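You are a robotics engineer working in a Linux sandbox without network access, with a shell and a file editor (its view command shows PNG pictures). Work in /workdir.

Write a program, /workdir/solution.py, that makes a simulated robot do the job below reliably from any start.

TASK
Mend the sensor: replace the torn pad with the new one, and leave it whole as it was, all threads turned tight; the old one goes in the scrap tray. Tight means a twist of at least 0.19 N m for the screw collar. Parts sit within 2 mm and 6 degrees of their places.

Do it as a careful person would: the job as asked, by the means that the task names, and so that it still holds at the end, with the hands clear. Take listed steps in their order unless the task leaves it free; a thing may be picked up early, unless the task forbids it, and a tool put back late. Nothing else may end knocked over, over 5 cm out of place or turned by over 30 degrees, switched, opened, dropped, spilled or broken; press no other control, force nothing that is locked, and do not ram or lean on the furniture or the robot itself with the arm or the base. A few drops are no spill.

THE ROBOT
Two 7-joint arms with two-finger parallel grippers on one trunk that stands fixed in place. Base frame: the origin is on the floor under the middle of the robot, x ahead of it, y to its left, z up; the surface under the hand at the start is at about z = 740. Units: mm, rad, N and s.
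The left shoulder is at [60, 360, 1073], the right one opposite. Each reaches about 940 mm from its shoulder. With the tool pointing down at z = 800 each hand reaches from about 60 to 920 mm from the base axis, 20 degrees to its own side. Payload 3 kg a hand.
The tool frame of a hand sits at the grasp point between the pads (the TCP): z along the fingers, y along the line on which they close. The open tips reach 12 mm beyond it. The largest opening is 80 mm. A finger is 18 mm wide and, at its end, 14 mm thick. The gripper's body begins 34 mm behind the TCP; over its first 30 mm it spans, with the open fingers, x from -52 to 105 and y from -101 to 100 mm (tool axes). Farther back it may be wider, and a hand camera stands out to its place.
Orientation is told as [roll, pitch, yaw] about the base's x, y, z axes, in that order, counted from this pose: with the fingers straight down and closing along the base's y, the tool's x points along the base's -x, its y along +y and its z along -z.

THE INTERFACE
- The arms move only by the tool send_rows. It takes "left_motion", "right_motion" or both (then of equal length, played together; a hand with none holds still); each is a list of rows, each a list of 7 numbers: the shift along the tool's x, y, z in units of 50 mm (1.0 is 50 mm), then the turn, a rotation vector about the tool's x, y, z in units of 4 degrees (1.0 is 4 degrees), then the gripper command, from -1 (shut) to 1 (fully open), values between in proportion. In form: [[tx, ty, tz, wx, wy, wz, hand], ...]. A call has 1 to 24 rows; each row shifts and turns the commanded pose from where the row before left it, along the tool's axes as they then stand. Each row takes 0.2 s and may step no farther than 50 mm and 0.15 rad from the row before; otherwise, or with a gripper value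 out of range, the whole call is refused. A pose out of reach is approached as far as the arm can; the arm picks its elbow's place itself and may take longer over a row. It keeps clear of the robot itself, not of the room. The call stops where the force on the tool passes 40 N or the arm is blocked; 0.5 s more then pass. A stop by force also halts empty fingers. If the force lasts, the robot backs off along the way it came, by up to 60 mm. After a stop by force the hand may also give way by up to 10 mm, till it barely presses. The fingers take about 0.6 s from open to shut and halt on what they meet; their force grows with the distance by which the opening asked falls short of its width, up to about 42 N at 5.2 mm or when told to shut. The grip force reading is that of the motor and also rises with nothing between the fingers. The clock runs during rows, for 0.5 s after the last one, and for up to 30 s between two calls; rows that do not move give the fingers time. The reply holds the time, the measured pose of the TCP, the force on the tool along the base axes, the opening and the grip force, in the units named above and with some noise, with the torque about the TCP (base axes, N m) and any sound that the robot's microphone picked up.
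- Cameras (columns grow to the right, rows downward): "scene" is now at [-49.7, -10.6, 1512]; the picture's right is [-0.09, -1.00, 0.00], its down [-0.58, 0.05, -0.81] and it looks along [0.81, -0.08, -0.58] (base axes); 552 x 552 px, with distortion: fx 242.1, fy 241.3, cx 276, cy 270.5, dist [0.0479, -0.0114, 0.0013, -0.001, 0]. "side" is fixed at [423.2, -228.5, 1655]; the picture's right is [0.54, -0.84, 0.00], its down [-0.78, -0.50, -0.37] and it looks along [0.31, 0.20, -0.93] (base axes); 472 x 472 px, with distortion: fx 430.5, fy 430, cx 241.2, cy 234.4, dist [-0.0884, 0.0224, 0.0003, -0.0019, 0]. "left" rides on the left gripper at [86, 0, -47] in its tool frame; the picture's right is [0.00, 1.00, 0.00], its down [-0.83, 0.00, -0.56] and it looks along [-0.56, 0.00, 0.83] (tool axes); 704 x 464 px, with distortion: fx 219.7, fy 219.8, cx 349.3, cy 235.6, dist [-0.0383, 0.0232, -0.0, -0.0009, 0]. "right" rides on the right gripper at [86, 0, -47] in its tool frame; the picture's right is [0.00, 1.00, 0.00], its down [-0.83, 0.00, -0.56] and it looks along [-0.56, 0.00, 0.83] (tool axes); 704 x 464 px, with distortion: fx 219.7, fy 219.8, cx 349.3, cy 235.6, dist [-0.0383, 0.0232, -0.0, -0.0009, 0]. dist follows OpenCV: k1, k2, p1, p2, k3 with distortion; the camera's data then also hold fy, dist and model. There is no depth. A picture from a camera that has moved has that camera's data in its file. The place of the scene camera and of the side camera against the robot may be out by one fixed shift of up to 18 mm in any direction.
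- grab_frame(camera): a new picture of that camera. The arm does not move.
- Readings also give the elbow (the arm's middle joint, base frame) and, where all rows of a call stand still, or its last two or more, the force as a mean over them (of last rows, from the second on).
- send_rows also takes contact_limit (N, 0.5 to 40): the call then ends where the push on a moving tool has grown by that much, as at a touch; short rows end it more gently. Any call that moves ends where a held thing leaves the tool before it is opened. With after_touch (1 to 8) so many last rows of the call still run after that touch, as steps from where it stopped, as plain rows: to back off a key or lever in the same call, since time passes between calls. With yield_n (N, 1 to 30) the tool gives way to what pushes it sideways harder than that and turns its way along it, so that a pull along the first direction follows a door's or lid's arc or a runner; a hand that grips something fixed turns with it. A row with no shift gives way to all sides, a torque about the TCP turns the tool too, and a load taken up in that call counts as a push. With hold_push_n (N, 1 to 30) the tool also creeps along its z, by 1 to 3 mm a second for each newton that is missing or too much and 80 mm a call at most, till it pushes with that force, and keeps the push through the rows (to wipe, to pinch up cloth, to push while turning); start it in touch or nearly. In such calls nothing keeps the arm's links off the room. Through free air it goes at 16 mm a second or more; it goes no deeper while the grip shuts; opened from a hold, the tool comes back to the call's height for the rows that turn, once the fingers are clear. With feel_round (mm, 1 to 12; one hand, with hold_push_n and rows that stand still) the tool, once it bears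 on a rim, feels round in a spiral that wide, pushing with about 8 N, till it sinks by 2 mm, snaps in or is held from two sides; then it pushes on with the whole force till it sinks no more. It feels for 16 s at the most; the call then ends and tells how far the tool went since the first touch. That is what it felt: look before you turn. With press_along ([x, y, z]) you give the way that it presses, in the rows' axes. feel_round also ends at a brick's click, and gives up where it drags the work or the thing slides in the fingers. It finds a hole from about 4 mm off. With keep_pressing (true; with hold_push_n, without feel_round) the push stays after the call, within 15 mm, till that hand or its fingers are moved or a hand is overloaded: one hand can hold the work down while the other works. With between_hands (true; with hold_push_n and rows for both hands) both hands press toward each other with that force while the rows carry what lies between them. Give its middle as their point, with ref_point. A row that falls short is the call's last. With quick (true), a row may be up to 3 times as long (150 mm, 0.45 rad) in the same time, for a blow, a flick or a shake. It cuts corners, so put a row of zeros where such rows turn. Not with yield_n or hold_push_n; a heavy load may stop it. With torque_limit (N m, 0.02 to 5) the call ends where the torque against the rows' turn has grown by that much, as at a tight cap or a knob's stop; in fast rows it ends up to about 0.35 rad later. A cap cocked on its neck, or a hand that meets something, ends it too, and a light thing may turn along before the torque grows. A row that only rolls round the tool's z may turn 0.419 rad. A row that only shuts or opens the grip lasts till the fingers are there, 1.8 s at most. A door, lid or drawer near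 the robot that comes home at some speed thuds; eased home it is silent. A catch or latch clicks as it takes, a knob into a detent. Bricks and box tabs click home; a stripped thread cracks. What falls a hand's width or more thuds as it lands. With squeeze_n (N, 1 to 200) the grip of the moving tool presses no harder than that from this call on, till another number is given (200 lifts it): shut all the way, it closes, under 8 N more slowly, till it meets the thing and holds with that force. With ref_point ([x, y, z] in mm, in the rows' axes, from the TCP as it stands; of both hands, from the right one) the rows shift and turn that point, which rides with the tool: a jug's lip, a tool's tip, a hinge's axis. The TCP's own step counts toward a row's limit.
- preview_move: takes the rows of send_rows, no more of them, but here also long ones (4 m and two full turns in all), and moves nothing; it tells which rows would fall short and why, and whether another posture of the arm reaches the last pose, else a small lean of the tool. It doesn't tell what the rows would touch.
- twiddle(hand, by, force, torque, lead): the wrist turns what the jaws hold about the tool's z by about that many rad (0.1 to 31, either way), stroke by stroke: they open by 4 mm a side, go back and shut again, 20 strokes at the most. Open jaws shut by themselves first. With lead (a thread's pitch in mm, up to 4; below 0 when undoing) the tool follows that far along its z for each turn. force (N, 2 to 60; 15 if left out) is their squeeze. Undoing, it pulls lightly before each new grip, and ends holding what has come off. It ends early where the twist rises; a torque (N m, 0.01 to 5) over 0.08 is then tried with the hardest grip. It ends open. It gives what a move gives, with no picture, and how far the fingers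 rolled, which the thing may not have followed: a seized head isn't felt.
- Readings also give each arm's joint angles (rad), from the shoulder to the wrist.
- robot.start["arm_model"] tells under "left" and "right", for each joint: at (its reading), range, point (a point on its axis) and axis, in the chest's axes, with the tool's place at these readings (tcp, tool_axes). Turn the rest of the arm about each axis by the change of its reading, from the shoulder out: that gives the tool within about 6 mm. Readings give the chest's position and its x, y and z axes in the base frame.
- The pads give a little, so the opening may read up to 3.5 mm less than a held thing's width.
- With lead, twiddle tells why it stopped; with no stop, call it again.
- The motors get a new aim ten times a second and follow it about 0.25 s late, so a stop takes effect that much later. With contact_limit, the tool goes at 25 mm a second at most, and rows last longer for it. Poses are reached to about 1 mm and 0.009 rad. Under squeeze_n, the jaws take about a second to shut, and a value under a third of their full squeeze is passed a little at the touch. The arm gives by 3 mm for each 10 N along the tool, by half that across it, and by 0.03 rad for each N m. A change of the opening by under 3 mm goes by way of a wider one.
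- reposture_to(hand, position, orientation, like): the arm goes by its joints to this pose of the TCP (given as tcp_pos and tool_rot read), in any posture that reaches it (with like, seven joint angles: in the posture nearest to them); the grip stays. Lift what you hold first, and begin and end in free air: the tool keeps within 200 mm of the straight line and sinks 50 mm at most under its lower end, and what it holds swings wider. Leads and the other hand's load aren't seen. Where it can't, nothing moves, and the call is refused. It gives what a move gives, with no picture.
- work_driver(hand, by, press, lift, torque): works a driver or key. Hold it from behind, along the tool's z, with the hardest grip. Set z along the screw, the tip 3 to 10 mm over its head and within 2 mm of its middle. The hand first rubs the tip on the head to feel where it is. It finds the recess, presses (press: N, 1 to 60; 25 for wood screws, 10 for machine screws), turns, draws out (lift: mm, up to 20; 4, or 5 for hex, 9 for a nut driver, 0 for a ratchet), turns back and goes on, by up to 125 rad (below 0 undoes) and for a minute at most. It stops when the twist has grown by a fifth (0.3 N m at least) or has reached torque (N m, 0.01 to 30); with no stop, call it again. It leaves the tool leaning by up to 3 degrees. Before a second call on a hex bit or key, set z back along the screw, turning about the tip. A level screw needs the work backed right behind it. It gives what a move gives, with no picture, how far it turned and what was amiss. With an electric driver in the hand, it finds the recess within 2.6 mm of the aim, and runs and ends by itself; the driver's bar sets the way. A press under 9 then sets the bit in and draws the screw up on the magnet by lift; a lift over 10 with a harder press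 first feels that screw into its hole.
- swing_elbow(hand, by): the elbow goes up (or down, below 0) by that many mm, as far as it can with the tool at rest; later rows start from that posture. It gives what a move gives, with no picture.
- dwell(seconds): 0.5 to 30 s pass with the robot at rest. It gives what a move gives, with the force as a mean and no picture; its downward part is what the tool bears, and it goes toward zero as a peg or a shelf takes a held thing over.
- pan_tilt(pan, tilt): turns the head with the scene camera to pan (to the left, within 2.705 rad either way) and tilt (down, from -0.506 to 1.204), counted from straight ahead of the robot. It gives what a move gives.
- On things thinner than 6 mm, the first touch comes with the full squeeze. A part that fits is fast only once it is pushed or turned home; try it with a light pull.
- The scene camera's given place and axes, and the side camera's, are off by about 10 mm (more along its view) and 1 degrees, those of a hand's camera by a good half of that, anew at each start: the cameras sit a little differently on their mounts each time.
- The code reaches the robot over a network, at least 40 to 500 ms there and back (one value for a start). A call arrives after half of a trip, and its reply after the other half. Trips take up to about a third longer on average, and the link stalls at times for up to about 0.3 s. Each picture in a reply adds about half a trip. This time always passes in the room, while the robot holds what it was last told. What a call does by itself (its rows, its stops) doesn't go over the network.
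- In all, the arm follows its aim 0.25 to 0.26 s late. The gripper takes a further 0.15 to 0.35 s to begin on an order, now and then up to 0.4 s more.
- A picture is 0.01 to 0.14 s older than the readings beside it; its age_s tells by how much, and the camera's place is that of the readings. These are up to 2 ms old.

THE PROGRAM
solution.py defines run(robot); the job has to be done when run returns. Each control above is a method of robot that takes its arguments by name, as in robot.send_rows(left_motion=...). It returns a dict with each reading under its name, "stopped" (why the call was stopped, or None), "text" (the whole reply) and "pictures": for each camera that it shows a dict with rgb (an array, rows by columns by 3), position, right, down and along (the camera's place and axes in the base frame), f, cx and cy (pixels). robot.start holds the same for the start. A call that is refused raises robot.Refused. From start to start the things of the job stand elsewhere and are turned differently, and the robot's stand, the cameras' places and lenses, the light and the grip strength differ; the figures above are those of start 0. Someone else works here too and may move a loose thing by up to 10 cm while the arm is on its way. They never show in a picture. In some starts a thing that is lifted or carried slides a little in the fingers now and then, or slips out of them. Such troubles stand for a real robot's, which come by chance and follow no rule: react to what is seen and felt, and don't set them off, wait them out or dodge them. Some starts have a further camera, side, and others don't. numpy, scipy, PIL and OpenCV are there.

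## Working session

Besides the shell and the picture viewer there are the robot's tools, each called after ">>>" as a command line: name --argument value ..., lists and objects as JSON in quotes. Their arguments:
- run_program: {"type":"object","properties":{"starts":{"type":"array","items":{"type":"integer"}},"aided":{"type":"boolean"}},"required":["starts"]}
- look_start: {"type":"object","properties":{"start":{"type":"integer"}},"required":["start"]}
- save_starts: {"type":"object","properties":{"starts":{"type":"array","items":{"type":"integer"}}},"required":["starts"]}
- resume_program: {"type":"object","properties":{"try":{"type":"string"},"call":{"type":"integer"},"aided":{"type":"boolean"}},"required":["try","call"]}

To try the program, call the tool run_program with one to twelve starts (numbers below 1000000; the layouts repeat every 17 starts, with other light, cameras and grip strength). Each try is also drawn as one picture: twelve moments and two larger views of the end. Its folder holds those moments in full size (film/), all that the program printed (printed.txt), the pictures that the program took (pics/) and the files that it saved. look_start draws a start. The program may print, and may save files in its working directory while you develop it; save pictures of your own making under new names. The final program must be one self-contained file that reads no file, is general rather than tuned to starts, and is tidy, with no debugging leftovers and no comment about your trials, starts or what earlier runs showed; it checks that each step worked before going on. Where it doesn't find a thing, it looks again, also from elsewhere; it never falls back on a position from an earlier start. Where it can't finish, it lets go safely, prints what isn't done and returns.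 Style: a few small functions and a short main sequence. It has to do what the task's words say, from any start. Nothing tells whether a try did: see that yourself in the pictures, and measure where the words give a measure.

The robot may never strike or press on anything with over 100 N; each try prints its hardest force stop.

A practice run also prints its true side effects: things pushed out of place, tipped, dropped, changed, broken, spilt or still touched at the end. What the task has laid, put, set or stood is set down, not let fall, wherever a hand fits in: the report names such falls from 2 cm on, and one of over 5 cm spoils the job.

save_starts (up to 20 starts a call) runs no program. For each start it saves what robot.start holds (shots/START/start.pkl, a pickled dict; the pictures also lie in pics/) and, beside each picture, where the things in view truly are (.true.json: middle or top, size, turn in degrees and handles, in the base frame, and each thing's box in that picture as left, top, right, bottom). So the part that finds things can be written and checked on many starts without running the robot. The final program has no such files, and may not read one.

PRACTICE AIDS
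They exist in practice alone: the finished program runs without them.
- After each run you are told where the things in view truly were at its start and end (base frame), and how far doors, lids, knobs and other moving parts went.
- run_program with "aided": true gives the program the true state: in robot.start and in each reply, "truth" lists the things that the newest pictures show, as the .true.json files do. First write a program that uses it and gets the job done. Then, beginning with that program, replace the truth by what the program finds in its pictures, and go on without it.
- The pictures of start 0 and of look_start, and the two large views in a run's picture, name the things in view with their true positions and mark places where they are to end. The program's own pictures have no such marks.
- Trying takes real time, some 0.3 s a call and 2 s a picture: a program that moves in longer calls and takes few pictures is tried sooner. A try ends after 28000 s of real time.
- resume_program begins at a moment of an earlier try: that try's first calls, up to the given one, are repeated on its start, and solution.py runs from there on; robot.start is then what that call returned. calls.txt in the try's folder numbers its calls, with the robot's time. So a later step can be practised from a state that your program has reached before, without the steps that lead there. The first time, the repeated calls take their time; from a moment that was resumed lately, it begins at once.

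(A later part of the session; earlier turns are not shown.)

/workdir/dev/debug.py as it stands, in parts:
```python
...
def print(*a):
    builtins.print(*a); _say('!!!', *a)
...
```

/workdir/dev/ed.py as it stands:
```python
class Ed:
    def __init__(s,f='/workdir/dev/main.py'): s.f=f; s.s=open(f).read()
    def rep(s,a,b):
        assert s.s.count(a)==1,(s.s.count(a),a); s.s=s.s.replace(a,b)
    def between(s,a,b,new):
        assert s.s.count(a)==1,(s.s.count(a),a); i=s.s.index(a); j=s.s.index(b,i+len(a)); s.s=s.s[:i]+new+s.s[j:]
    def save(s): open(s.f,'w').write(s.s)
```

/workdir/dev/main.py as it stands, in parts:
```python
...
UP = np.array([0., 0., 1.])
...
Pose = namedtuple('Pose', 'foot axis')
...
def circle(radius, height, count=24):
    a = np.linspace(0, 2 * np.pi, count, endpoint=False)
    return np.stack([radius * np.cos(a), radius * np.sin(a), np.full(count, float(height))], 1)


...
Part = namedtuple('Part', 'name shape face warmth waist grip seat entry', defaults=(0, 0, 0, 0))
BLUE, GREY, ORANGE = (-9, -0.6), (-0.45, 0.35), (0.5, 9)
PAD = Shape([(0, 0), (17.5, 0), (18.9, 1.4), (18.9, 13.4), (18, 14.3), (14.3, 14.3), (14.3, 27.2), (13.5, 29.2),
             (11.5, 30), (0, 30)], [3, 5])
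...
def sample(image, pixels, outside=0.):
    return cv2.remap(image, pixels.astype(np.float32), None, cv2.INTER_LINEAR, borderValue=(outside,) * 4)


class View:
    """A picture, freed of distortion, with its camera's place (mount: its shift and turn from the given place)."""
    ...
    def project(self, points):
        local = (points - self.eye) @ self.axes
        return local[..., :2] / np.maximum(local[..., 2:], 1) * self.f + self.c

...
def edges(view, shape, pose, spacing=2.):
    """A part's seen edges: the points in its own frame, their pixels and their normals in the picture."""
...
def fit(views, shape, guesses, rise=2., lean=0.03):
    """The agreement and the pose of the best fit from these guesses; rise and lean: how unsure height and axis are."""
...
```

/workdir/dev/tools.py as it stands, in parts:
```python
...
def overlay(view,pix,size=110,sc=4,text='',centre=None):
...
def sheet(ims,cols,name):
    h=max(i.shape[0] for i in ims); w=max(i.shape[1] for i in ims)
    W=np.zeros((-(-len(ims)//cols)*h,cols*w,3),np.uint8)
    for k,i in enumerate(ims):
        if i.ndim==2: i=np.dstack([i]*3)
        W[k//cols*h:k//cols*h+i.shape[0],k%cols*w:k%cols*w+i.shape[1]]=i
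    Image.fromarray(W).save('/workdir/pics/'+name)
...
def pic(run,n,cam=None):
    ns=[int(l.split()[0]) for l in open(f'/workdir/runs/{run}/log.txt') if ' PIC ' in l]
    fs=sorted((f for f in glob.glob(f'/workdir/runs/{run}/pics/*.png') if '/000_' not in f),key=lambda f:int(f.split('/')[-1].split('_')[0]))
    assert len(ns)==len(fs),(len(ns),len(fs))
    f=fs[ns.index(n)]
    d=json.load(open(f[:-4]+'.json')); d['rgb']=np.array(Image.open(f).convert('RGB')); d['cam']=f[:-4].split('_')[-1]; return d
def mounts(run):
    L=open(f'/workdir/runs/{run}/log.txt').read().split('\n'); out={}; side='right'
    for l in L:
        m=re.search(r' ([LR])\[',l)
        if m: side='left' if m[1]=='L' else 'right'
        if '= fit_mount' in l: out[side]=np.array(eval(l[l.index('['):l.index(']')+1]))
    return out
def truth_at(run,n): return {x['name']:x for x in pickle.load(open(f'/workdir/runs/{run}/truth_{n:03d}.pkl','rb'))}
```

```bash
cd /workdir && cat dev/debug.py dev/test_drop.py dev/tools.py dev/t8.py; ls runs | tail -20
```

```text
# ---------------- development logging (not part of the final program)
import builtins, time, pickle, traceback, sys as _sys
_log = open('log.txt', 'w', buffering=1)
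_state = dict(n=0, truth={}, last='', t=0)
def _say(*a): builtins.print(*a, file=_log)
def print(*a):
    builtins.print(*a); _say('!!!', *a)
def _r(v, d=1): return np.round(np.asarray(v, float), d).tolist()
def _stack():
    f = _sys._getframe(2); names = []
    while f:
        if f.f_code.co_filename == _stack.__code__.co_filename and not f.f_code.co_name.startswith(('_', '<')) and f.f_code.co_name not in ('run', 'persist', 'send', 'glide', 'travel'):
            names.append(f.f_code.co_name)
        f = f.f_back
    return '>'.join(names[::-1])
class _Spy:
    def __init__(s, robot): s._robot = robot; s.start = robot.start; s.Refused = robot.Refused
    def __getattr__(s, name):
        def _call(**kw):
            r = getattr(s._robot, name)(**kw); _state['n'] += 1
            side = 'left' if 'left_motion' in kw or kw.get('camera') == 'left' or kw.get('hand') == 'left' else 'right'
            if name == 'grab_frame':
                _say(f"{_state['n']:3d} PIC {_stack()}")
            elif f'{side}_tcp_pos' in r:
                extra = [x for x in r['text'].split('\n') if not x.startswith(('left_', 'right_', 'chest', 'head pan', 'time_s', 'right joints', 'left joints', 'done'))]
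                _say(f"{_state['n']:3d} {r['time_s']:.0f}s {_stack()} {side[0].upper()}{_r(r[side+'_tcp_pos'])} r{_r(np.degrees(r[side+'_tool_rot']))} F{_r(r[side+'_wrist_force'],0)} T{r[side+'_wrist_torque'][2]} w{r[side+'_grip_width']}", ('>> ' + ' | '.join(extra)) if extra else '')
            if r.get('truth'):
                ch = []
                for t in r['truth']:
                    if 'centre' not in t: continue
                    v = ([int(x) for x in t['centre']], t.get('tilt'))
                    if _state['truth'].get(t['name']) != v: ch.append(f"{t['name']}{v[0]}t{v[1]}")
                    _state['truth'][t['name']] = v
                if ch: _say('        *', ' '.join(ch))
                if name == 'grab_frame': pickle.dump(r['truth'], open(f"truth_{_state['n']:03d}.pkl", 'wb'))
            return r
        return _call
def _trace(owner, name, show):
    f = getattr(owner, name) if owner else globals()[name]
    def _g(*a, **k):
        r = f(*a, **k); _say('     =', name, show(r, *a)); return r
    if owner: setattr(owner, name, _g)
    else: globals()[name] = _g
def _p(p): return None if p is None else f'{_r(p.foot)} tilt {tilt(p.axis):.1f}' + (f' dir {np.degrees(np.arctan2(p.axis[1], p.axis[0])):.0f}' if 8 < tilt(p.axis) < 172 else '')
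_fit = fit
def fit(*a, **k):
    r = _fit(*a, **k)
    if r[0] > 0.62 or _sys._getframe(1).f_code.co_name not in ('<listcomp>', 'spot'): _say(f'     = fit {r[0]:.2f}', _p(r[1]))
    return r
_trace(None, 'spot', lambda r, *a: f'{a[1].name} {len(a[2])} {_p(r)}')
_trace(None, 'spot_tray', lambda r, *a: None if r is None else _r(r))
_trace(None, 'fit_mount', lambda r, *a: f'{_r(r[0], 5)} {_r(r[1], 2)}')
_trace(Bench, 'feel_table', lambda r, b, *a: b.table)
_trace(Bench, 'find_free_place', lambda r, *a: _r(r))
_trace(Bench, 'look_at_hold', lambda r, b, *a: f'{_r(b.hold.foot)} {_r(np.degrees(b.hold.axis[:2]))}')
_trace(Bench, 'lower', lambda r, *a: round(r, 1))
_run = run
def run(robot):
    try: _run(_Spy(robot))
    except Exception:
        _say(traceback.format_exc()); raise

def _run(robot):
    rng = np.random.default_rng(int(np.asarray(robot.start['pictures']['scene']['rgb']).sum()))
    b = Bench(robot)
    def _drop(part):
        b.fallen = b.fallen or part.name in dropped
        b.pick(part)
        place = b.find_free_place(b.hands, 120)
        kind = rng.choice(['tilt', 'tilt', 'flip', 'near'])
        print('TEST drop', part.name, kind)
        if kind == 'flip':
            b.hold = part.shape.flipped(b.hold); b.turn_over(); b.set_down(place, 30); b.use(b.hands[0])
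        else:
            if kind == 'near':
                a = rng.uniform(0, 2 * np.pi); place = b.sensor + rng.uniform(12, 70) * np.array([np.cos(a), np.sin(a), 0])
                b.travel(b.over(place, 120))
            else:
                b.travel(b.over(place, 120), tool_axes(rng.uniform(-85, -50), rng.uniform(55, 75)))
                b.hand.feel(b.over(place, 62), step=5)
            b.hand.jaws(80); b.hand.send([STILL] * 5); b.held = None
            b.hand.go(b.over(place, 150)); b.travel(b.over(place, 150))
            b.poses[part.name] = Pose(b.over(place, 0), UP)
        dropped.add(part.name)
    def _put(part):
        b.fallen = True; b.put_on(part)
    dropped = set()
    try:
        b.persist(b.find_sensor); b.persist(b.set_aside, COLLAR); b.persist(b.set_aside, RING); b.persist(b.scrap, TORN_PAD)
        for part in (NEW_PAD, RING, COLLAR):
            b.use(b.hands[0])
            b.persist(_drop, part); b.persist(_put, part)
            print('TEST ok', part.name)
    except Mishap as m:
        print('TEST FAILED', m); b.let_go()
import pickle,glob,json,cv2,numpy as np
from PIL import Image
def load(run,name,cam='right'):
    r=pickle.load(open(f'/workdir/runs/{run}/{name}.pkl','rb'))
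    return r['pictures'][cam],r
def tr(r): return {x['name']:x for x in r['truth']}
def overlay(view,pix,size=110,sc=4,text='',centre=None):
    c=pix.mean(0) if centre is None else centre
    M=np.array([[sc,0,-(c[0]-size/2)*sc],[0,sc,-(c[1]-size/2)*sc]],float)
    im=cv2.warpAffine(view.rgb,M,(int(size*sc),int(size*sc)),flags=cv2.INTER_CUBIC)
    im=np.clip(im*170/np.percentile(im,90),0,255).astype(np.uint8)
    for p in pix:
        q=M[:,:2]@p+M[:,2]; cv2.circle(im,(int(round(q[0])),int(round(q[1]))),1,(0,255,0),-1)
    cv2.putText(im,text,(4,14),cv2.FONT_HERSHEY_SIMPLEX,0.45,(255,255,0),1)
    return im
def sheet(ims,cols,name):
    h=max(i.shape[0] for i in ims); w=max(i.shape[1] for i in ims)
    W=np.zeros((-(-len(ims)//cols)*h,cols*w,3),np.uint8)
    for k,i in enumerate(ims):
        if i.ndim==2: i=np.dstack([i]*3)
        W[k//cols*h:k//cols*h+i.shape[0],k%cols*w:k%cols*w+i.shape[1]]=i
    Image.fromarray(W).save('/workdir/pics/'+name)
import re
def pic(run,n,cam=None):
    ns=[int(l.split()[0]) for l in open(f'/workdir/runs/{run}/log.txt') if ' PIC ' in l]
    fs=sorted((f for f in glob.glob(f'/workdir/runs/{run}/pics/*.png') if '/000_' not in f),key=lambda f:int(f.split('/')[-1].split('_')[0]))
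    assert len(ns)==len(fs),(len(ns),len(fs))
    f=fs[ns.index(n)]
    d=json.load(open(f[:-4]+'.json')); d['rgb']=np.array(Image.open(f).convert('RGB')); d['cam']=f[:-4].split('_')[-1]; return d
def mounts(run):
    L=open(f'/workdir/runs/{run}/log.txt').read().split('\n'); out={}; side='right'
    for l in L:
        m=re.search(r' ([LR])\[',l)
        if m: side='left' if m[1]=='L' else 'right'
        if '= fit_mount' in l: out[side]=np.array(eval(l[l.index('['):l.index(']')+1]))
    return out
def truth_at(run,n): return {x['name']:x for x in pickle.load(open(f'/workdir/runs/{run}/truth_{n:03d}.pkl','rb'))}
import sys; sys.path.insert(0,'dev')
from tools import *
from main import *
import time
for run in sorted(glob.glob('runs/016_*')):
    run=run[5:]
    L=open(f'runs/{run}/log.txt').read().split('\n')
    m=mounts(run)['right']
    ns=[int(l.split()[0]) for l in L if ' PIC put_on>pick' in l]
    out=[]
    for i,l in enumerate(L):
        if ' PIC put_on>pick' in l and ('grasp' in l or 'look_closely' in l):
            n=int(l.split()[0]); 
            f=[x for x in L[i+1:i+4] if '= fit' in x]
            T=truth_at(run,n)
            if not f or 'clamp ring' not in T: continue
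            p=np.array(eval(f[0][f[0].index('['):f[0].index(']')+1]))
            if apart(p,T['clamp ring']['centre'])>4 or p[2]>750: continue
            v=View(pic(run,n),m)
            a=fit([v],RING.shape,[Pose(p,UP)],0.5); b=fit([v],RING.shape,[Pose(p+9.2*UP,-UP)],0.5)
            out.append(f'{a[0]:.2f}/{b[0]:.2f}')
    print(run,out)
t=time.time(); candidates(v,PAD,Pose(p,UP),500,8); print(time.time()-t)
t=time.time(); fit([v,v],PAD,[Pose(p,UP)]); print(time.time()-t)
016_start21
016_start22
016_start23
016_start24
016_start25
016_start26
016_start27
016_start28
017_start3
018_start3
019_start3
019_start5
020_start29
020_start30
020_start31
020_start32
020_start33
020_start34
020_start35
020_start36
```

```bash
cd /workdir && for s in 29 30 31 32 33 35 36; do echo "== $s"; grep -n '!!!' runs/020_start$s/log.txt | head -8; done; n=$(grep -n 'scrap' runs/020_start29/log.txt | head -1 | cut -d: -f1); sed -n "$n,+70p" runs/020_start29/log.txt | cut -c1-200
```

```text
== 29
242:!!! Trouble: the torn pad was not found.
273:!!! Trouble: the torn pad was lost from sight.
299:!!! Trouble: the torn pad was lost from sight.
331:!!! Trouble: the torn pad was lost from sight.
361:!!! Trouble: the torn pad was lost from sight.
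391:!!! Trouble: the torn pad was lost from sight.
395:!!! TEST FAILED it went wrong too often
== 30
199:!!! Trouble: the torn pad was not found.
246:!!! Trouble: the torn pad is not rightly between the fingers.
289:!!! Trouble: the torn pad is not rightly between the fingers.
372:!!! Trouble: the torn pad was lost from sight.
401:!!! Trouble: the torn pad was lost from sight.
426:!!! Trouble: the torn pad was lost from sight.
430:!!! TEST FAILED it went wrong too often
== 31
198:!!! Trouble: the torn pad is no longer where it was seen.
232:!!! Trouble: the torn pad is no longer where it was seen.
276:!!! Trouble: the torn pad did not come away.
318:!!! Trouble: the torn pad is not rightly between the fingers.
360:!!! Trouble: the torn pad did not come away.
402:!!! Trouble: the torn pad is not rightly between the fingers.
407:!!! TEST FAILED it went wrong too often
== 32
258:!!! Trouble: the torn pad was not found.
298:!!! Trouble: the views of the torn pad do not agree.
341:!!! Trouble: the torn pad was lost from sight.
367:!!! Trouble: the torn pad was lost from sight.
398:!!! Trouble: the torn pad was lost from sight.
426:!!! Trouble: the torn pad was lost from sight.
430:!!! TEST FAILED it went wrong too often
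== 33
200:!!! Trouble: the torn pad is no longer where it was seen.
233:!!! Trouble: the torn pad is no longer where it was seen.
268:!!! Trouble: the torn pad is no longer where it was seen.
306:!!! Trouble: the torn pad is not rightly between the fingers.
344:!!! Trouble: the torn pad is not rightly between the fingers.
387:!!! Trouble: the torn pad is no longer where it was seen.
391:!!! TEST FAILED it went wrong too often
== 35
201:!!! Trouble: the torn pad is not rightly between the fingers.
242:!!! Trouble: the torn pad did not come away.
284:!!! Trouble: the torn pad is not rightly between the fingers.
324:!!! Trouble: the torn pad is not rightly between the fingers.
404:!!! Trouble: the torn pad was lost from sight.
429:!!! Trouble: the torn pad was lost from sight.
433:!!! TEST FAILED it went wrong too often
== 36
200:!!! Trouble: the torn pad was not found.
235:!!! Trouble: the torn pad is no longer where it was seen.
309:!!! Trouble: the views of the torn pad do not agree.
370:!!! Trouble: the views of the torn pad do not agree.
400:!!! Trouble: the torn pad was lost from sight.
443:!!! Trouble: the views of the torn pad do not agree.
447:!!! TEST FAILED it went wrong too often
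        * new pad[745, -63, 755]t0 clamp ring[720, 50, 810]t0 screw collar[720, 50, 802]t0 torn pad[720, 50, 807]t0 cradle bracket[480, -10, 760]t0 spares dish[624, -90, 747]t0 scrap tray[692, 321, 75
  2 4s find_sensor>search>views_around>look_over>go R[591.9, 1.1, 1039.0] r[0.0, 0.0, 0.0] F[0.0, -1.0, 0.0] T0.01 w80.2 
        * touch sensor leaflet[955, -4, 873]t0
  3 PIC find_sensor>search>views_around>look_over>look
  4 7s find_sensor>search>go R[588.3, -103.0, 1038.9] r[0.0, 0.0, 0.0] F[-0.0, 1.0, 0.0] T0.0 w80.2 
  5 PIC find_sensor>search>look
     = fit 0.96 [721.0, 40.3, 743.8] tilt 0.5
     = spot sensor 2 [721.0, 40.3, 743.8] tilt 0.5
  6 11s find_sensor>calibrate>look_over>go R[736.2, 38.5, 921.8] r[0.0, 0.0, 0.0] F[-0.0, -0.0, 0.0] T0.02 w80.2 
  7 PIC find_sensor>calibrate>look_over>look
     = fit 0.97 [719.5, 41.9, 744.4] tilt 0.4
     = spot sensor 1 [719.5, 41.9, 744.4] tilt 0.4
  8 15s find_sensor>calibrate>go R[720.1, 42.4, 858.4] r[0.1, 0.1, 75.1] F[0.0, -0.0, -0.0] T0.03 w80.2 
  9 16s find_sensor>calibrate>go R[719.5, 41.5, 849.6] r[0.1, 0.1, 75.1] F[-0.0, 0.0, 0.0] T0.02 w80.2 
 10 PIC find_sensor>calibrate>look
 11 20s find_sensor>calibrate>go R[719.2, 41.6, 850.8] r[0.1, 0.0, -0.2] F[-0.0, -0.0, -0.0] T-0.01 w80.2 
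 12 PIC find_sensor>calibrate>look
 13 24s find_sensor>calibrate>go R[719.7, 41.3, 850.5] r[0.2, 0.2, -70.0] F[0.0, -0.0, -1.0] T-0.01 w80.2 
 14 PIC find_sensor>calibrate>look
     = fit 0.97 [719.5, 42.2, 744.3] tilt 0.0
     = fit 0.96 [726.7, 46.4, 745.8] tilt 0.0
     = fit 0.95 [718.8, 42.5, 745.7] tilt 0.0
     = fit 0.95 [713.5, 48.5, 745.5] tilt 0.0
     = fit_mount [5.95035, -1.60083, 5.49089, 0.00275, 0.00737, 0.00169] [720.4, 49.48, 740.0]
 15 30s find_sensor>calibrate>feel_table>jaws R[719.7, 41.3, 850.5] r[0.2, 0.2, -70.0] F[-0.0, 0.0, 0.0] T-0.02 w42.1 
 16 33s find_sensor>calibrate>feel_table>go R[719.6, 49.8, 843.0] r[-0.2, -0.2, 0.1] F[0.0, 0.0, 0.0] T-0.03 w42.2 
 17 37s find_sensor>calibrate>feel_table>feel R[720.5, 49.8, 831.3] r[-0.2, -0.2, 0.0] F[0.0, -1.0, 1.0] T0.0 w42.2 >> stopped in row 15 (right hand): the force on the tool changed by as much as was a
 18 38s find_sensor>calibrate>feel_table>go R[720.2, 50.0, 842.9] r[-0.2, -0.2, 0.0] F[0.0, 1.0, -0.0] T0.01 w42.2 
     = feel_table 740.0
     = fit 0.97 [719.5, 42.2, 744.3] tilt 0.0
     = fit 0.96 [726.7, 46.4, 745.8] tilt 0.0
     = fit 0.95 [718.8, 42.5, 745.7] tilt 0.0
     = fit 0.95 [713.5, 48.5, 745.5] tilt 0.0
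     = fit_mount [5.95035, -1.60081, 5.49089, 0.00275, 0.00737, 0.00169] [720.4, 49.48, 740.0]
 19 42s set_aside>find_free_place>views_around>look_over>go R[720.3, 49.5, 859.9] r[-0.2, -0.2, 0.0] F[1.0, -1.0, -0.0] T0.0 w42.2 
 20 44s set_aside>find_free_place>views_around>look_over>go R[558.3, 48.7, 1001.1] r[-0.1, -0.1, 0.0] F[-0.0, 1.0, -0.0] T0.01 w42.2 
 21 PIC set_aside>find_free_place>views_around>look_over>look
     = find_free_place [592.4, 49.5, 740.0]
 22 48s set_aside>pick>take>find>look_over>go R[734.4, 49.7, 857.1] r[-0.1, 0.0, 0.0] F[0.0, -0.0, -0.0] T0.01 w42.2 
 23 PIC set_aside>pick>take>find>look_over>look
 24 50s set_aside>pick>take>find>search>go R[735.9, 0.2, 858.1] r[-0.1, 0.0, 0.0] F[-1.0, 1.0, 0.0] T-0.01 w42.2 
 25 PIC set_aside>pick>take>find>search>look
     = fit 0.79 [720.5, 49.4, 786.0] tilt 0.2
     = spot screw collar 7 [720.5, 49.4, 786.0] tilt 0.2
 26 53s set_aside>pick>take>unscrew>grip_collar>jaws R[735.9, 0.2, 858.1] r[-0.1, 0.0, 0.0] F[-0.0, 1.0, 0.0] T-0.03 w73.9 
 27 56s set_aside>pick>take>unscrew>grip_collar>go R[720.9, 49.1, 860.4] r[0.0, 0.1, -69.7] F[-0.0, -0.0, -0.0] T-0.02 w73.9 
 28 57s set_aside>pick>take>unscrew>grip_collar>go R[719.4, 49.0, 837.7] r[-0.1, 0.1, -69.7] F[-0.0, 0.0, -0.0] T-0.02 w73.9 
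 29 60s set_aside>pick>take>unscrew>grip_collar>feel R[721.0, 49.6, 809.2] r[0.0, 0.1, -69.7] F[-0.0, -1.0, 0.0] T0.01 w73.9 
 30 62s set_aside>pick>take>unscrew>grip_collar>go R[720.2, 50.1, 807.8] r[0.0, 0.1, -69.7] F[-0.0, -0.0, 0.0] T-0.01 w73.9 
 31 63s set_aside>pick>take>unscrew>grip_collar>close_on>jaws R[720.0, 49.9, 807.8] r[-0.1, 0.1, -69.7] F[0.0, 0.0, 0.0] T0.0 w57.6 
 32 66s set_aside>pick>take>unscrew>roll R[720.0, 49.8, 808.4] r[-0.1, 0.2, 90.4] F[1.0, 0.0, -4.0] T0.04 w57.6 
        * screw collar[720, 50, 803]t0
 33 68s set_aside>pick>take>unscrew>pull>feel R[720.0, 49.8, 808.4] r[-0.1, 0.2, 90.2] F[-2.0, -0.0, -1.0] T0.03 w57.6 >> stopped in row 4 (right hand): the force on the tool changed by as much as was
 34 69s set_aside>pick>take>unscrew>grip_collar>jaws R[720.1, 49.9, 808.6] r[-0.1, 0.2, 90.2] F[0.0, -0.0, 1.0] T0.02 w73.6 
 35 72s set_aside>pick>take>unscrew>grip_collar>roll R[719.6, 49.9, 808.9] r[0.1, 0.0, -70.3] F[1.0, 0.0, -0.0] T0.01 w73.6 
 36 73s set_aside>pick>take>unscrew>grip_collar>go R[720.2, 50.1, 808.1] r[0.1, -0.1, -69.8] F[0.0, 1.0, -0.0] T-0.04 w73.6 
 37 75s set_aside>pick>take>unscrew>grip_collar>close_on>jaws R[719.9, 50.0, 808.1] r[0.0, -0.1, -69.8] F[1.0, -0.0, 1.0] T0.02 w57.8 
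 38 77s set_aside>pick>take>unscrew>roll R[720.0, 49.7, 808.8] r[0.0, 0.1, 90.4] F[2.0, 1.0, -5.0] T0.03 w57.8 
        * screw collar[720, 50, 804]t0
 39 79s set_aside>pick>take>unscrew>pull>feel R[720.0, 49.7, 808.8] r[0.0, 0.2, 90.0] F[-1.0, -0.0, -0.0] T0.06 w57.8 >> stopped in row 4 (right hand): the force on the tool changed by as much as was 
 40 80s set_aside>pick>take>unscrew>grip_collar>jaws R[720.1, 49.8, 809.1] r[0.0, 0.2, 90.0] F[0.0, 1.0, 0.0] T-0.02 w73.2 
 41 83s set_aside>pick>take>unscrew>grip_collar>roll R[719.9, 49.8, 808.8] r[-0.1, 0.0, -70.3] F[-0.0, 0.0, -0.0] T0.0 w73.2 
 42 85s set_aside>pick>take>unscrew>grip_collar>close_on>jaws R[719.7, 50.4, 809.2] r[-0.1, 0.0, -69.9] F[1.0, 3.0, 0.0] T-0.01 w57.2 
 43 88s set_aside>pick>take>unscrew>roll R[719.9, 49.5, 809.8] r[-0.1, 0.1, 90.4] F[0.0, -2.0, -1.0] T0.06 w57.2 
 44 89s set_aside>pick>take>unscrew>pull>feel R[719.9, 49.5, 809.8] r[-0.1, 0.1, 90.3] F[-1.0, -1.0, -1.0] T0.08 w57.2 >> stopped in row 3 (right hand): the force on the tool changed by as much as was
 45 90s set_aside>pick>take>unscrew>grip_collar>jaws R[719.0, 50.1, 810.2] r[-0.1, 0.1, 90.2] F[0.0, 1.0, -0.0] T-0.02 w74.4 
 46 93s set_aside>pick>take>unscrew>grip_collar>roll R[719.9, 49.6, 810.1] r[-0.2, -0.3, -70.7] F[-1.0, -0.0, -0.0] T-0.03 w74.4 
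 47 95s set_aside>pick>take>unscrew>grip_collar>go R[719.8, 49.7, 808.2] r[-0.1, 0.2, -69.7] F[-0.0, 0.0, -1.0] T-0.02 w74.4 
 48 97s set_aside>pick>take>unscrew>grip_collar>close_on>jaws R[720.0, 49.8, 808.3] r[-0.1, 0.2, -69.7] F[0.0, -0.0, 0.0] T-0.02 w57.0 
 49 99s set_aside>pick>take>unscrew>roll R[719.9, 49.8, 809.1] r[0.0, 0.0, 90.4] F[0.0, 0.0, -3.0] T-0.05 w57.0 
        * screw collar[720, 50, 805]t0
```

```bash
cd /workdir && sed -n 150,245p runs/020_start29/log.txt | cut -c1-180; echo; sed -n 160,200p runs/020_start31/log.txt | cut -c1-180
```

```text
        * clamp ring[598, 162, 744]t0
101 201s set_aside>set_down>release>go R[597.7, 162.8, 860.3] r[-0.1, 0.3, -0.2] F[0.0, 0.0, -1.0] T0.01 w60.4 
102 203s scrap>find_tray>views_around>look_over>go R[638.2, 148.1, 999.7] r[-0.1, 0.3, -0.2] F[-0.0, -0.0, 0.0] T0.0 w60.4 
103 PIC scrap>find_tray>views_around>look_over>look
     = spot_tray [694.4, 321.5, 744.0]
104 206s scrap>hand_on>set_aside>find_free_place>views_around>look_over>go R[558.2, 50.7, 1000.6] r[-0.1, 0.2, -0.2] F[0.0, -1.0, 1.0] T-0.03 w60.4 
105 PIC scrap>hand_on>set_aside>find_free_place>views_around>look_over>look
     = find_free_place [504.4, 115.5, 740.0]
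106 209s scrap>hand_on>set_aside>pick>take>find>look_over>go R[736.8, 50.9, 859.7] r[-0.1, 0.3, -0.2] F[1.0, -0.0, 0.0] T-0.02 w60.4 
107 PIC scrap>hand_on>set_aside>pick>take>find>look_over>look
108 211s scrap>hand_on>set_aside>pick>take>find>search>go R[736.5, -2.4, 859.0] r[-0.1, 0.2, -0.2] F[-0.0, -0.0, 1.0] T-0.02 w60.4 
109 PIC scrap>hand_on>set_aside>pick>take>find>search>look
     = spot torn pad 4 None
110 214s scrap>hand_on>set_aside>pick>take>find>search>views_around>look_over>go R[675.6, 49.3, 958.3] r[-0.1, 0.2, -0.2] F[-0.0, -1.0, 1.0] T-0.02 w60.4 
111 PIC scrap>hand_on>set_aside>pick>take>find>search>views_around>look_over>look
112 217s scrap>hand_on>set_aside>pick>take>find>search>go R[676.5, -31.6, 960.3] r[-0.1, 0.2, -0.2] F[1.0, -0.0, -1.0] T0.05 w60.4 
113 PIC scrap>hand_on>set_aside>pick>take>find>search>look
     = spot torn pad 4 None
114 220s scrap>hand_on>set_aside>pick>take>find>search>views_around>look_over>go R[725.7, -80.0, 960.7] r[-0.1, 0.3, -0.2] F[0.0, 1.0, -1.0] T-0.03 w60.4 
115 PIC scrap>hand_on>set_aside>pick>take>find>search>views_around>look_over>look
116 222s scrap>hand_on>set_aside>pick>take>find>search>go R[726.4, -161.9, 961.0] r[-0.1, 0.2, -0.3] F[0.0, 0.0, -1.0] T0.01 w60.4 
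117 PIC scrap>hand_on>set_aside>pick>take>find>search>look
     = fit 0.85 [721.4, 49.3, 791.9] tilt 0.3
     = spot torn pad 4 [721.4, 49.3, 791.9] tilt 0.3
118 225s scrap>hand_on>set_aside>pick>take>grasp>jaws R[726.4, -161.9, 961.0] r[-0.1, 0.3, -0.2] F[-0.0, -0.0, -1.0] T-0.02 w60.4 
119 228s scrap>hand_on>set_aside>pick>take>grasp>go R[720.5, 50.3, 859.8] r[-0.1, 0.2, -0.2] F[-0.0, 0.0, -0.0] T0.0 w60.4 
120 229s scrap>hand_on>set_aside>pick>take>grasp>go R[721.6, 49.6, 844.6] r[-0.1, 0.3, -0.2] F[-1.0, -0.0, 0.0] T0.0 w60.4 
121 PIC scrap>hand_on>set_aside>pick>take>grasp>look
     = fit 0.92 [720.9, 49.6, 791.5] tilt 0.3
122 233s scrap>hand_on>set_aside>pick>take>grasp>feel R[720.9, 49.1, 815.2] r[-0.1, 0.3, -0.2] F[0.0, -1.0, 0.0] T-0.01 w60.4 
123 PIC scrap>hand_on>set_aside>pick>take>grasp>look
     = fit 0.87 [721.0, 49.7, 791.5] tilt 0.3
124 236s scrap>hand_on>set_aside>pick>take>grasp>feel R[720.7, 50.2, 810.5] r[-0.1, 0.3, -0.2] F[0.0, -0.0, 0.0] T-0.01 w60.4 
125 237s scrap>hand_on>set_aside>pick>take>grasp>close_on>jaws R[720.7, 50.3, 810.6] r[-0.1, 0.2, -0.2] F[0.0, -1.0, 0.0] T0.0 w36.7 
126 240s scrap>hand_on>set_aside>pick>take>lift>pull>feel R[720.5, 49.1, 819.2] r[-0.1, 0.2, -0.2] F[0.0, -0.0, 0.0] T0.01 w36.7 
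        * torn pad[720, 49, 816]t0
127 241s scrap>hand_on>set_aside>pick>take>lift>go R[721.6, 49.8, 859.2] r[-0.1, 0.2, -0.2] F[-0.0, 0.0, 0.0] T0.02 w36.7 
        * torn pad[721, 50, 855]t0
128 244s scrap>hand_on>set_aside>set_down>lower>go R[503.3, 115.8, 861.0] r[-0.1, 0.3, -0.2] F[-1.0, -1.0, -1.0] T0.0 w36.7 
        * torn pad[503, 116, 857]t0
129 246s scrap>hand_on>set_aside>set_down>lower>go R[503.3, 116.6, 775.0] r[-0.1, 0.2, -0.2] F[0.0, -0.0, -0.0] T-0.01 w36.7 
        * torn pad[503, 117, 771]t0
130 248s scrap>hand_on>set_aside>set_down>lower>feel R[504.6, 114.5, 770.4] r[-0.1, 0.2, -0.2] F[-0.0, -0.0, -0.0] T0.01 w36.7 
        * torn pad[504, 115, 767]t0
131 250s scrap>hand_on>set_aside>set_down>lower>feel R[504.3, 115.6, 763.4] r[-0.1, 0.2, -0.2] F[0.0, -0.0, -1.0] T0.01 w36.7 
        * torn pad[504, 116, 760]t0
132 252s scrap>hand_on>set_aside>set_down>lower>feel R[504.9, 115.4, 758.6] r[-0.1, 0.2, -0.2] F[0.0, -0.0, -0.0] T0.01 w36.7 >> stopped in row 5 (right hand): the force on the too
        * torn pad[504, 115, 755]t0
     = lower -0.0
133 254s scrap>hand_on>set_aside>set_down>release>jaws R[504.8, 115.5, 758.6] r[-0.1, 0.2, -0.2] F[0.0, -0.0, 0.0] T0.01 w53.1 
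134 256s scrap>hand_on>set_aside>set_down>release>go R[505.5, 116.5, 860.2] r[-0.1, 0.2, -0.2] F[-1.0, 0.0, -0.0] T0.01 w53.1 
135 261s scrap>hand_on>use>park>go R[429.4, -414.5, 1059.0] r[-0.1, 0.2, -0.3] F[-0.0, 0.0, -0.0] T-0.01 w53.1 
136 264s scrap>pick>take>find>look_over>go L[519.5, 115.2, 860.7] r[0.0, 0.0, 0.0] F[0.0, -0.0, 1.0] T0.01 w79.9 
137 PIC scrap>pick>take>find>look_over>look
138 267s scrap>pick>take>find>search>go L[521.5, 167.3, 858.6] r[0.0, 0.0, 0.0] F[0.0, 0.0, -0.0] T0.01 w79.9 
139 PIC scrap>pick>take>find>search>look
     = spot torn pad 0 None
140 270s scrap>pick>take>find>search>views_around>look_over>go L[460.2, 115.7, 960.7] r[0.0, 0.0, 0.0] F[0.0, -0.0, -0.0] T-0.01 w79.9 
141 PIC scrap>pick>take>find>search>views_around>look_over>look
142 272s scrap>pick>take>find>search>go L[458.8, 195.8, 960.9] r[0.0, 0.0, 0.0] F[-1.0, -0.0, -0.0] T0.0 w79.9 
143 PIC scrap>pick>take>find>search>look
     = spot torn pad 4 None
144 276s scrap>pick>take>find>search>views_around>look_over>go L[512.5, -13.8, 961.1] r[0.0, 0.0, 0.0] F[-0.0, 0.0, -1.0] T0.03 w79.9 
145 PIC scrap>pick>take>find>search>views_around>look_over>look
146 279s scrap>pick>take>find>search>go L[512.1, 66.9, 959.6] r[0.0, 0.0, 0.0] F[-0.0, 1.0, 0.0] T0.02 w79.9 
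147 PIC scrap>pick>take>find>search>look
     = spot torn pad 4 None
148 283s scrap>pick>take>find>search>views_around>look_over>go L[350.6, -14.5, 961.7] r[0.0, 0.0, 0.0] F[-1.0, 0.0, -0.0] T-0.02 w79.9 
149 PIC scrap>pick>take>find>search>views_around>look_over>look
150 285s scrap>pick>take>find>search>go L[351.0, 66.8, 961.5] r[0.0, 0.0, 0.0] F[1.0, 0.0, 1.0] T-0.02 w79.9 
151 PIC scrap>pick>take>find>search>look
     = spot torn pad 2 None
152 289s scrap>pick>take>find>search>views_around>look_over>go L[351.6, 223.6, 958.5] r[0.0, 0.0, 0.0] F[0.0, -1.0, 0.0] T-0.02 w79.9 
153 PIC scrap>pick>take>find>search>views_around>look_over>look
154 291s scrap>pick>take>find>search>go L[351.7, 304.9, 958.7] r[0.0, 0.0, 0.0] F[0.0, -0.0, -0.0] T0.03 w79.9 
155 PIC scrap>pick>take>find>search>look
     = spot torn pad 4 None
156 295s scrap>pick>take>find>search>views_around>look_over>go L[509.6, 244.6, 960.9] r[0.0, 0.0, 0.0] F[-0.0, -0.0, 0.0] T0.02 w79.9 
157 PIC scrap>pick>take>find>search>views_around>look_over>look
158 298s scrap>pick>take>find>search>go L[512.0, 326.7, 961.5] r[0.0, 0.0, 0.0] F[0.0, 1.0, 0.0] T0.02 w79.9 
159 PIC scrap>pick>take>find>search>look
     = spot torn pad 4 None
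160 303s scrap>pick>take>find>search>views_around>look_over>go L[402.1, -164.1, 959.2] r[0.0, 0.0, 0.0] F[-0.0, -1.0, -1.0] T0.01 w79.9 
161 PIC scrap>pick>take>find>search>views_around>look_over>look
162 305s scrap>pick>take>find>search>go L[400.4, -85.1, 958.2] r[0.0, 0.0, 0.0] F[0.0, 1.0, -0.0] T0.02 w79.9 
163 PIC scrap>pick>take>find>search>look
     = spot torn pad 3 None
164 310s scrap>pick>take>find>search>views_around>look_over>go L[401.7, 377.2, 960.1] r[0.0, 0.0, 0.0] F[-0.0, 1.0, -0.0] T0.01 w79.9 
165 PIC scrap>pick>take>find>search>views_around>look_over>look
166 313s scrap>pick>take>find>search>go L[401.8, 295.4, 959.6] r[0.0, 0.0, 0.0] F[0.0, -0.0, 0.0] T-0.02 w79.9 
167 PIC scrap>pick>take>find>search>look
     = spot torn pad 4 None
!!! Trouble: the torn pad was not found.
168 316s let_go L[401.9, 295.5, 959.7] r[0.0, 0.0, 0.0] F[0.0, 0.0, 0.0] T-0.01 w79.9 
169 317s let_go>jaws L[401.9, 295.5, 959.7] r[0.0, 0.0, 0.0] F[0.0, 1.0, -0.0] T0.01 w79.9 
170 318s let_go L[401.9, 295.5, 959.7] r[0.0, 0.0, 0.0] F[-0.0, -0.0, -0.0] T-0.01 w79.9 

109 PIC scrap>hand_on>set_aside>pick>take>find>search>look
     = spot torn pad 2 None
110 198s scrap>hand_on>set_aside>pick>take>find>search>views_around>look_over>go R[625.1, 50.1, 960.2] r[0.2, -0.3, -0.2] F[-1.0, 0.0, -0.0] T-0.01 w60.6 
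111 PIC scrap>hand_on>set_aside>pick>take>find>search>views_around>look_over>look
112 200s scrap>hand_on>set_aside>pick>take>find>search>go R[624.8, -30.5, 959.4] r[0.2, -0.3, -0.2] F[-0.0, -0.0, 0.0] T0.01 w60.6 
113 PIC scrap>hand_on>set_aside>pick>take>find>search>look
     = spot torn pad 4 None
114 202s scrap>hand_on>set_aside>pick>take>find>search>views_around>look_over>go R[676.5, -79.0, 959.6] r[0.2, -0.3, -0.2] F[-0.0, -0.0, 1.0] T0.01 w60.6 
115 PIC scrap>hand_on>set_aside>pick>take>find>search>views_around>look_over>look
116 205s scrap>hand_on>set_aside>pick>take>find>search>go R[677.2, -160.3, 959.7] r[0.2, -0.3, -0.2] F[-1.0, -0.0, -0.0] T-0.03 w60.6 
117 PIC scrap>hand_on>set_aside>pick>take>find>search>look
     = spot torn pad 5 None
118 208s scrap>hand_on>set_aside>pick>take>find>search>views_around>look_over>go R[515.0, -79.8, 960.1] r[0.2, -0.3, -0.2] F[0.0, 0.0, 0.0] T0.01 w60.6 
119 PIC scrap>hand_on>set_aside>pick>take>find>search>views_around>look_over>look
120 210s scrap>hand_on>set_aside>pick>take>find>search>go R[515.9, -161.5, 959.9] r[0.2, -0.3, -0.2] F[-0.0, -0.0, -0.0] T-0.02 w60.6 
121 PIC scrap>hand_on>set_aside>pick>take>find>search>look
     = spot torn pad 4 None
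122 214s scrap>hand_on>set_aside>pick>take>find>search>views_around>look_over>go R[515.7, 160.4, 959.3] r[0.2, -0.3, -0.2] F[-1.0, 1.0, -1.0] T-0.01 w60.6 
123 PIC scrap>hand_on>set_aside>pick>take>find>search>views_around>look_over>look
124 216s scrap>hand_on>set_aside>pick>take>find>search>go R[514.2, 79.8, 959.3] r[0.2, -0.3, -0.2] F[-0.0, 0.0, 0.0] T-0.01 w60.6 
125 PIC scrap>hand_on>set_aside>pick>take>find>search>look
     = spot torn pad 4 None
126 220s scrap>hand_on>set_aside>pick>take>find>search>views_around>look_over>go R[655.3, 163.1, 959.9] r[0.2, -0.3, -0.2] F[0.0, -1.0, -0.0] T-0.01 w60.6 
127 PIC scrap>hand_on>set_aside>pick>take>find>search>views_around>look_over>look
128 222s scrap>hand_on>set_aside>pick>take>find>search>go R[655.4, 80.7, 959.5] r[0.2, -0.3, -0.2] F[-0.0, 0.0, 0.0] T-0.01 w60.6 
129 PIC scrap>hand_on>set_aside>pick>take>find>search>look
     = spot torn pad 5 None
130 226s scrap>hand_on>set_aside>pick>take>find>search>views_around>look_over>go R[567.1, -229.3, 960.1] r[0.2, -0.3, -0.2] F[-1.0, -0.0, 0.0] T-0.01 w60.6 
131 PIC scrap>hand_on>set_aside>pick>take>find>search>views_around>look_over>look
132 229s scrap>hand_on>set_aside>pick>take>find>search>go R[566.7, -310.6, 959.6] r[0.2, -0.3, -0.2] F[-1.0, -0.0, 0.0] T-0.03 w60.6 
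133 PIC scrap>hand_on>set_aside>pick>take>find>search>look
     = fit 0.80 [674.1, 54.8, 790.8] tilt 1.4
     = spot torn pad 6 [674.1, 54.8, 790.8] tilt 1.4
134 231s scrap>hand_on>set_aside>pick>take>grasp>jaws R[566.7, -310.5, 959.5] r[0.2, -0.3, -0.2] F[-1.0, -0.0, -0.0] T0.0 w60.6 
135 234s scrap>hand_on>set_aside>pick>take>grasp>go R[672.7, 56.0, 861.1] r[0.2, -0.3, -0.2] F[0.0, -0.0, 0.0] T0.0 w60.6 
136 235s scrap>hand_on>set_aside>pick>take>grasp>go R[674.6, 54.9, 843.6] r[0.2, -0.3, -0.2] F[-1.0, -0.0, 1.0] T0.01 w60.6 
137 PIC scrap>hand_on>set_aside>pick>take>grasp>look
     = fit 0.54 [673.3, 55.2, 790.9] tilt 1.3
!!! Trouble: the torn pad is no longer where it was seen.
138 237s let_go R[674.5, 55.0, 843.7] r[0.2, -0.3, -0.2] F[1.0, -0.0, 0.0] T-0.01 w60.6 
139 238s let_go>jaws R[674.5, 55.0, 843.7] r[0.2, -0.3, -0.2] F[0.0, 0.0, 0.0] T0.02 w76.1 
```

```bash
cd /workdir && cat > dev/t9.py <<'E'
import sys; sys.path.insert(0,'dev')
from tools import *
from main import *
ims=[]
for run,n in [('020_start29',107),('020_start29',137),('020_start31',107),('020_start31',137),('020_start33',107),('020_start35',107),('020_start30',107),('020_start36',107)]:
    L=open(f'runs/{run}/log.txt').read().split('\n')
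    ns=[int(l.split()[0]) for l in L if ' PIC ' in l]
    n=min(ns,key=lambda k:abs(k-n))
    p=pic(run,n); m=mounts(run).get(p['cam'],np.zeros(6))
    v=View(p,m); T=truth_at(run,n)
    if 'torn pad' not in T: print(run,n,'none'); continue
    c=np.array(T['torn pad']['centre'],float)-15*UP
    s,pose=fit([v],PAD,[Pose(c,UP)],2,0.02)
    w=[np.median(sample(v.warmth,v.project(circle(*f)+pose.foot)[None])) for f in [(10,30),(16,14),(5,30),(12,29.5),(14.3,22)]]
    print(run,n,round(s,2),np.round(pose.foot,1),np.round(w,2))
    ims.append(overlay(v,edges(v,PAD,pose)[1],110,4,f'{run} {n} {s:.2f}'))
sheet(ims,4,'t9.png')
E
python3 dev/t9.py
```

```text
020_start29 107 0.94 [721.4  49.6 790.8] [0.73 0.47 0.74 0.72 0.73]
020_start29 137 0.93 [502.6 117.5 739.2] [0.74 0.46 0.75 0.74 0.68]
020_start31 107 0.93 [670.8  50.5 790.7] [0.73 0.48 0.84 0.72 0.72]
020_start31 137 0.92 [670.8  51.  791. ] [0.67 0.48 0.6  0.66 0.66]
020_start33 106 0.87 [670.7 -50.9 791.4] [0.63 0.43 0.67 0.47 0.64]
020_start35 107 0.93 [670.6  50.2 791.3] [0.71 0.49 0.66 0.69 0.71]
020_start30 106 0.94 [ 6.699e+02 -2.000e-01  7.902e+02] [0.72 0.46 0.75 0.72 0.72]
020_start36 106 0.93 [771.2 -50.9 790.5] [0.72 0.46 0.84 0.71 0.72]
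```

View /workdir/pics/t9.png

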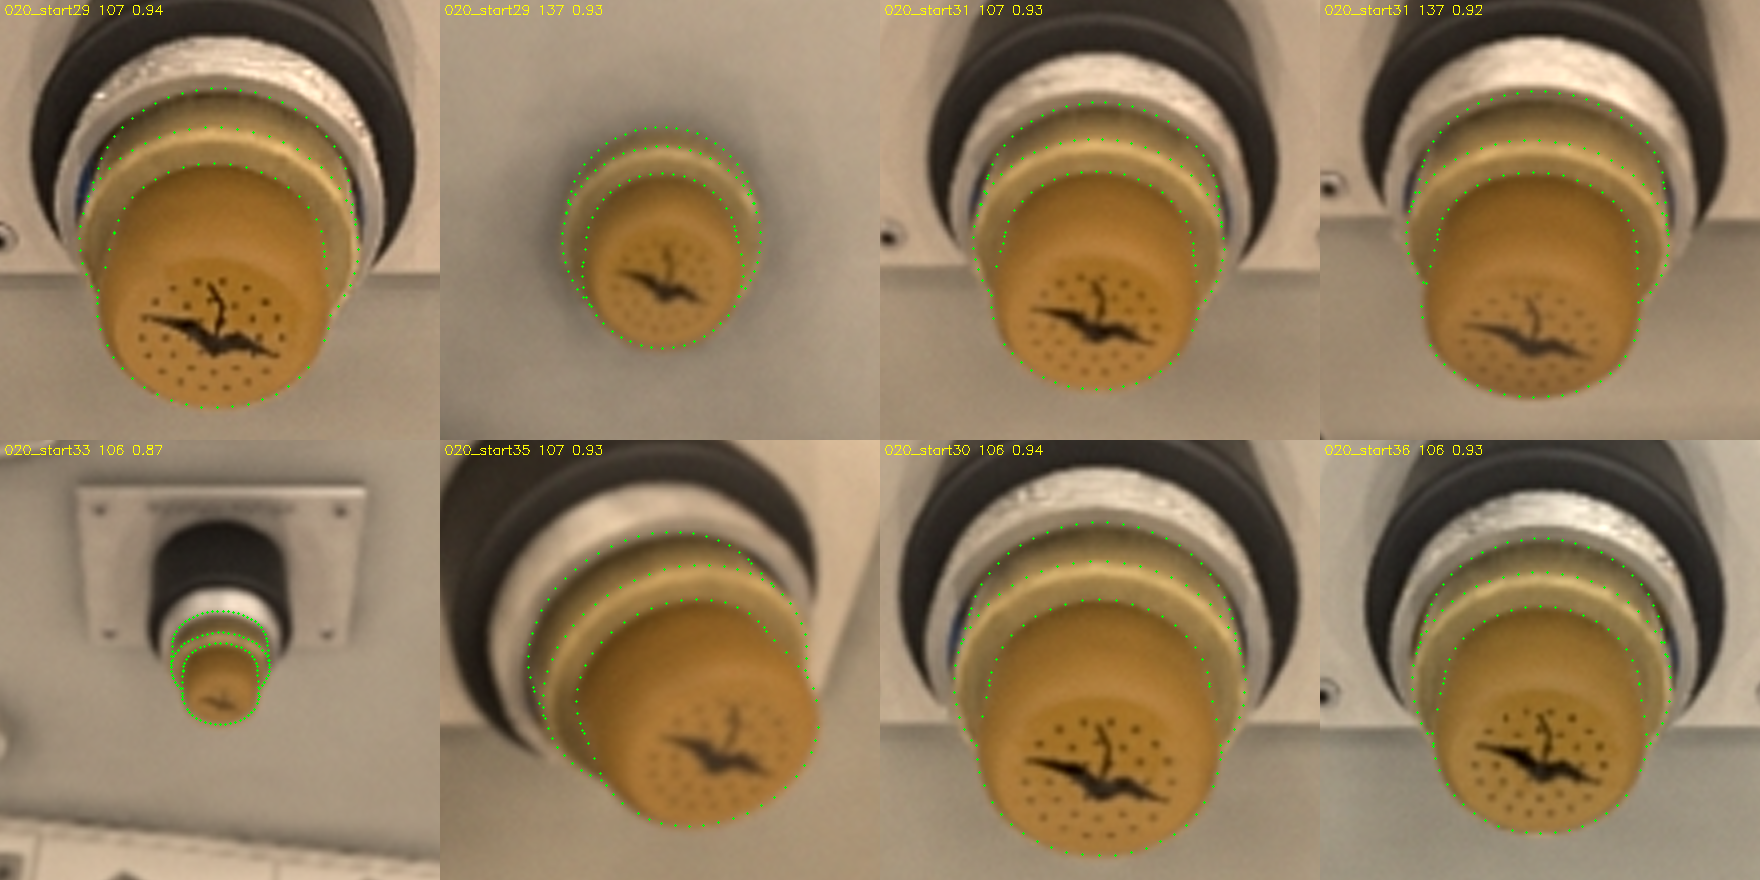

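```bash
cd /workdir && python3 - <<'E'
import sys; sys.path.insert(0,'dev')
from ed import Ed
e=Ed()
e.rep("BLUE, GREY, ORANGE = (-9, -0.6), (-0.45, 0.35), (0.5, 9)","BLUE, GREY, ORANGE = (-9, -0.6), (-0.45, 0.35), (0.38, 9)")
e.rep("TORN_PAD = Part('torn pad', PAD, (16, 14), ORANGE","TORN_PAD = Part('torn pad', PAD, (10, 28), ORANGE")
e.save()
E
cat dev/main.py dev/debug.py dev/test_drop.py > solution.py
```

```text
(no output)
```

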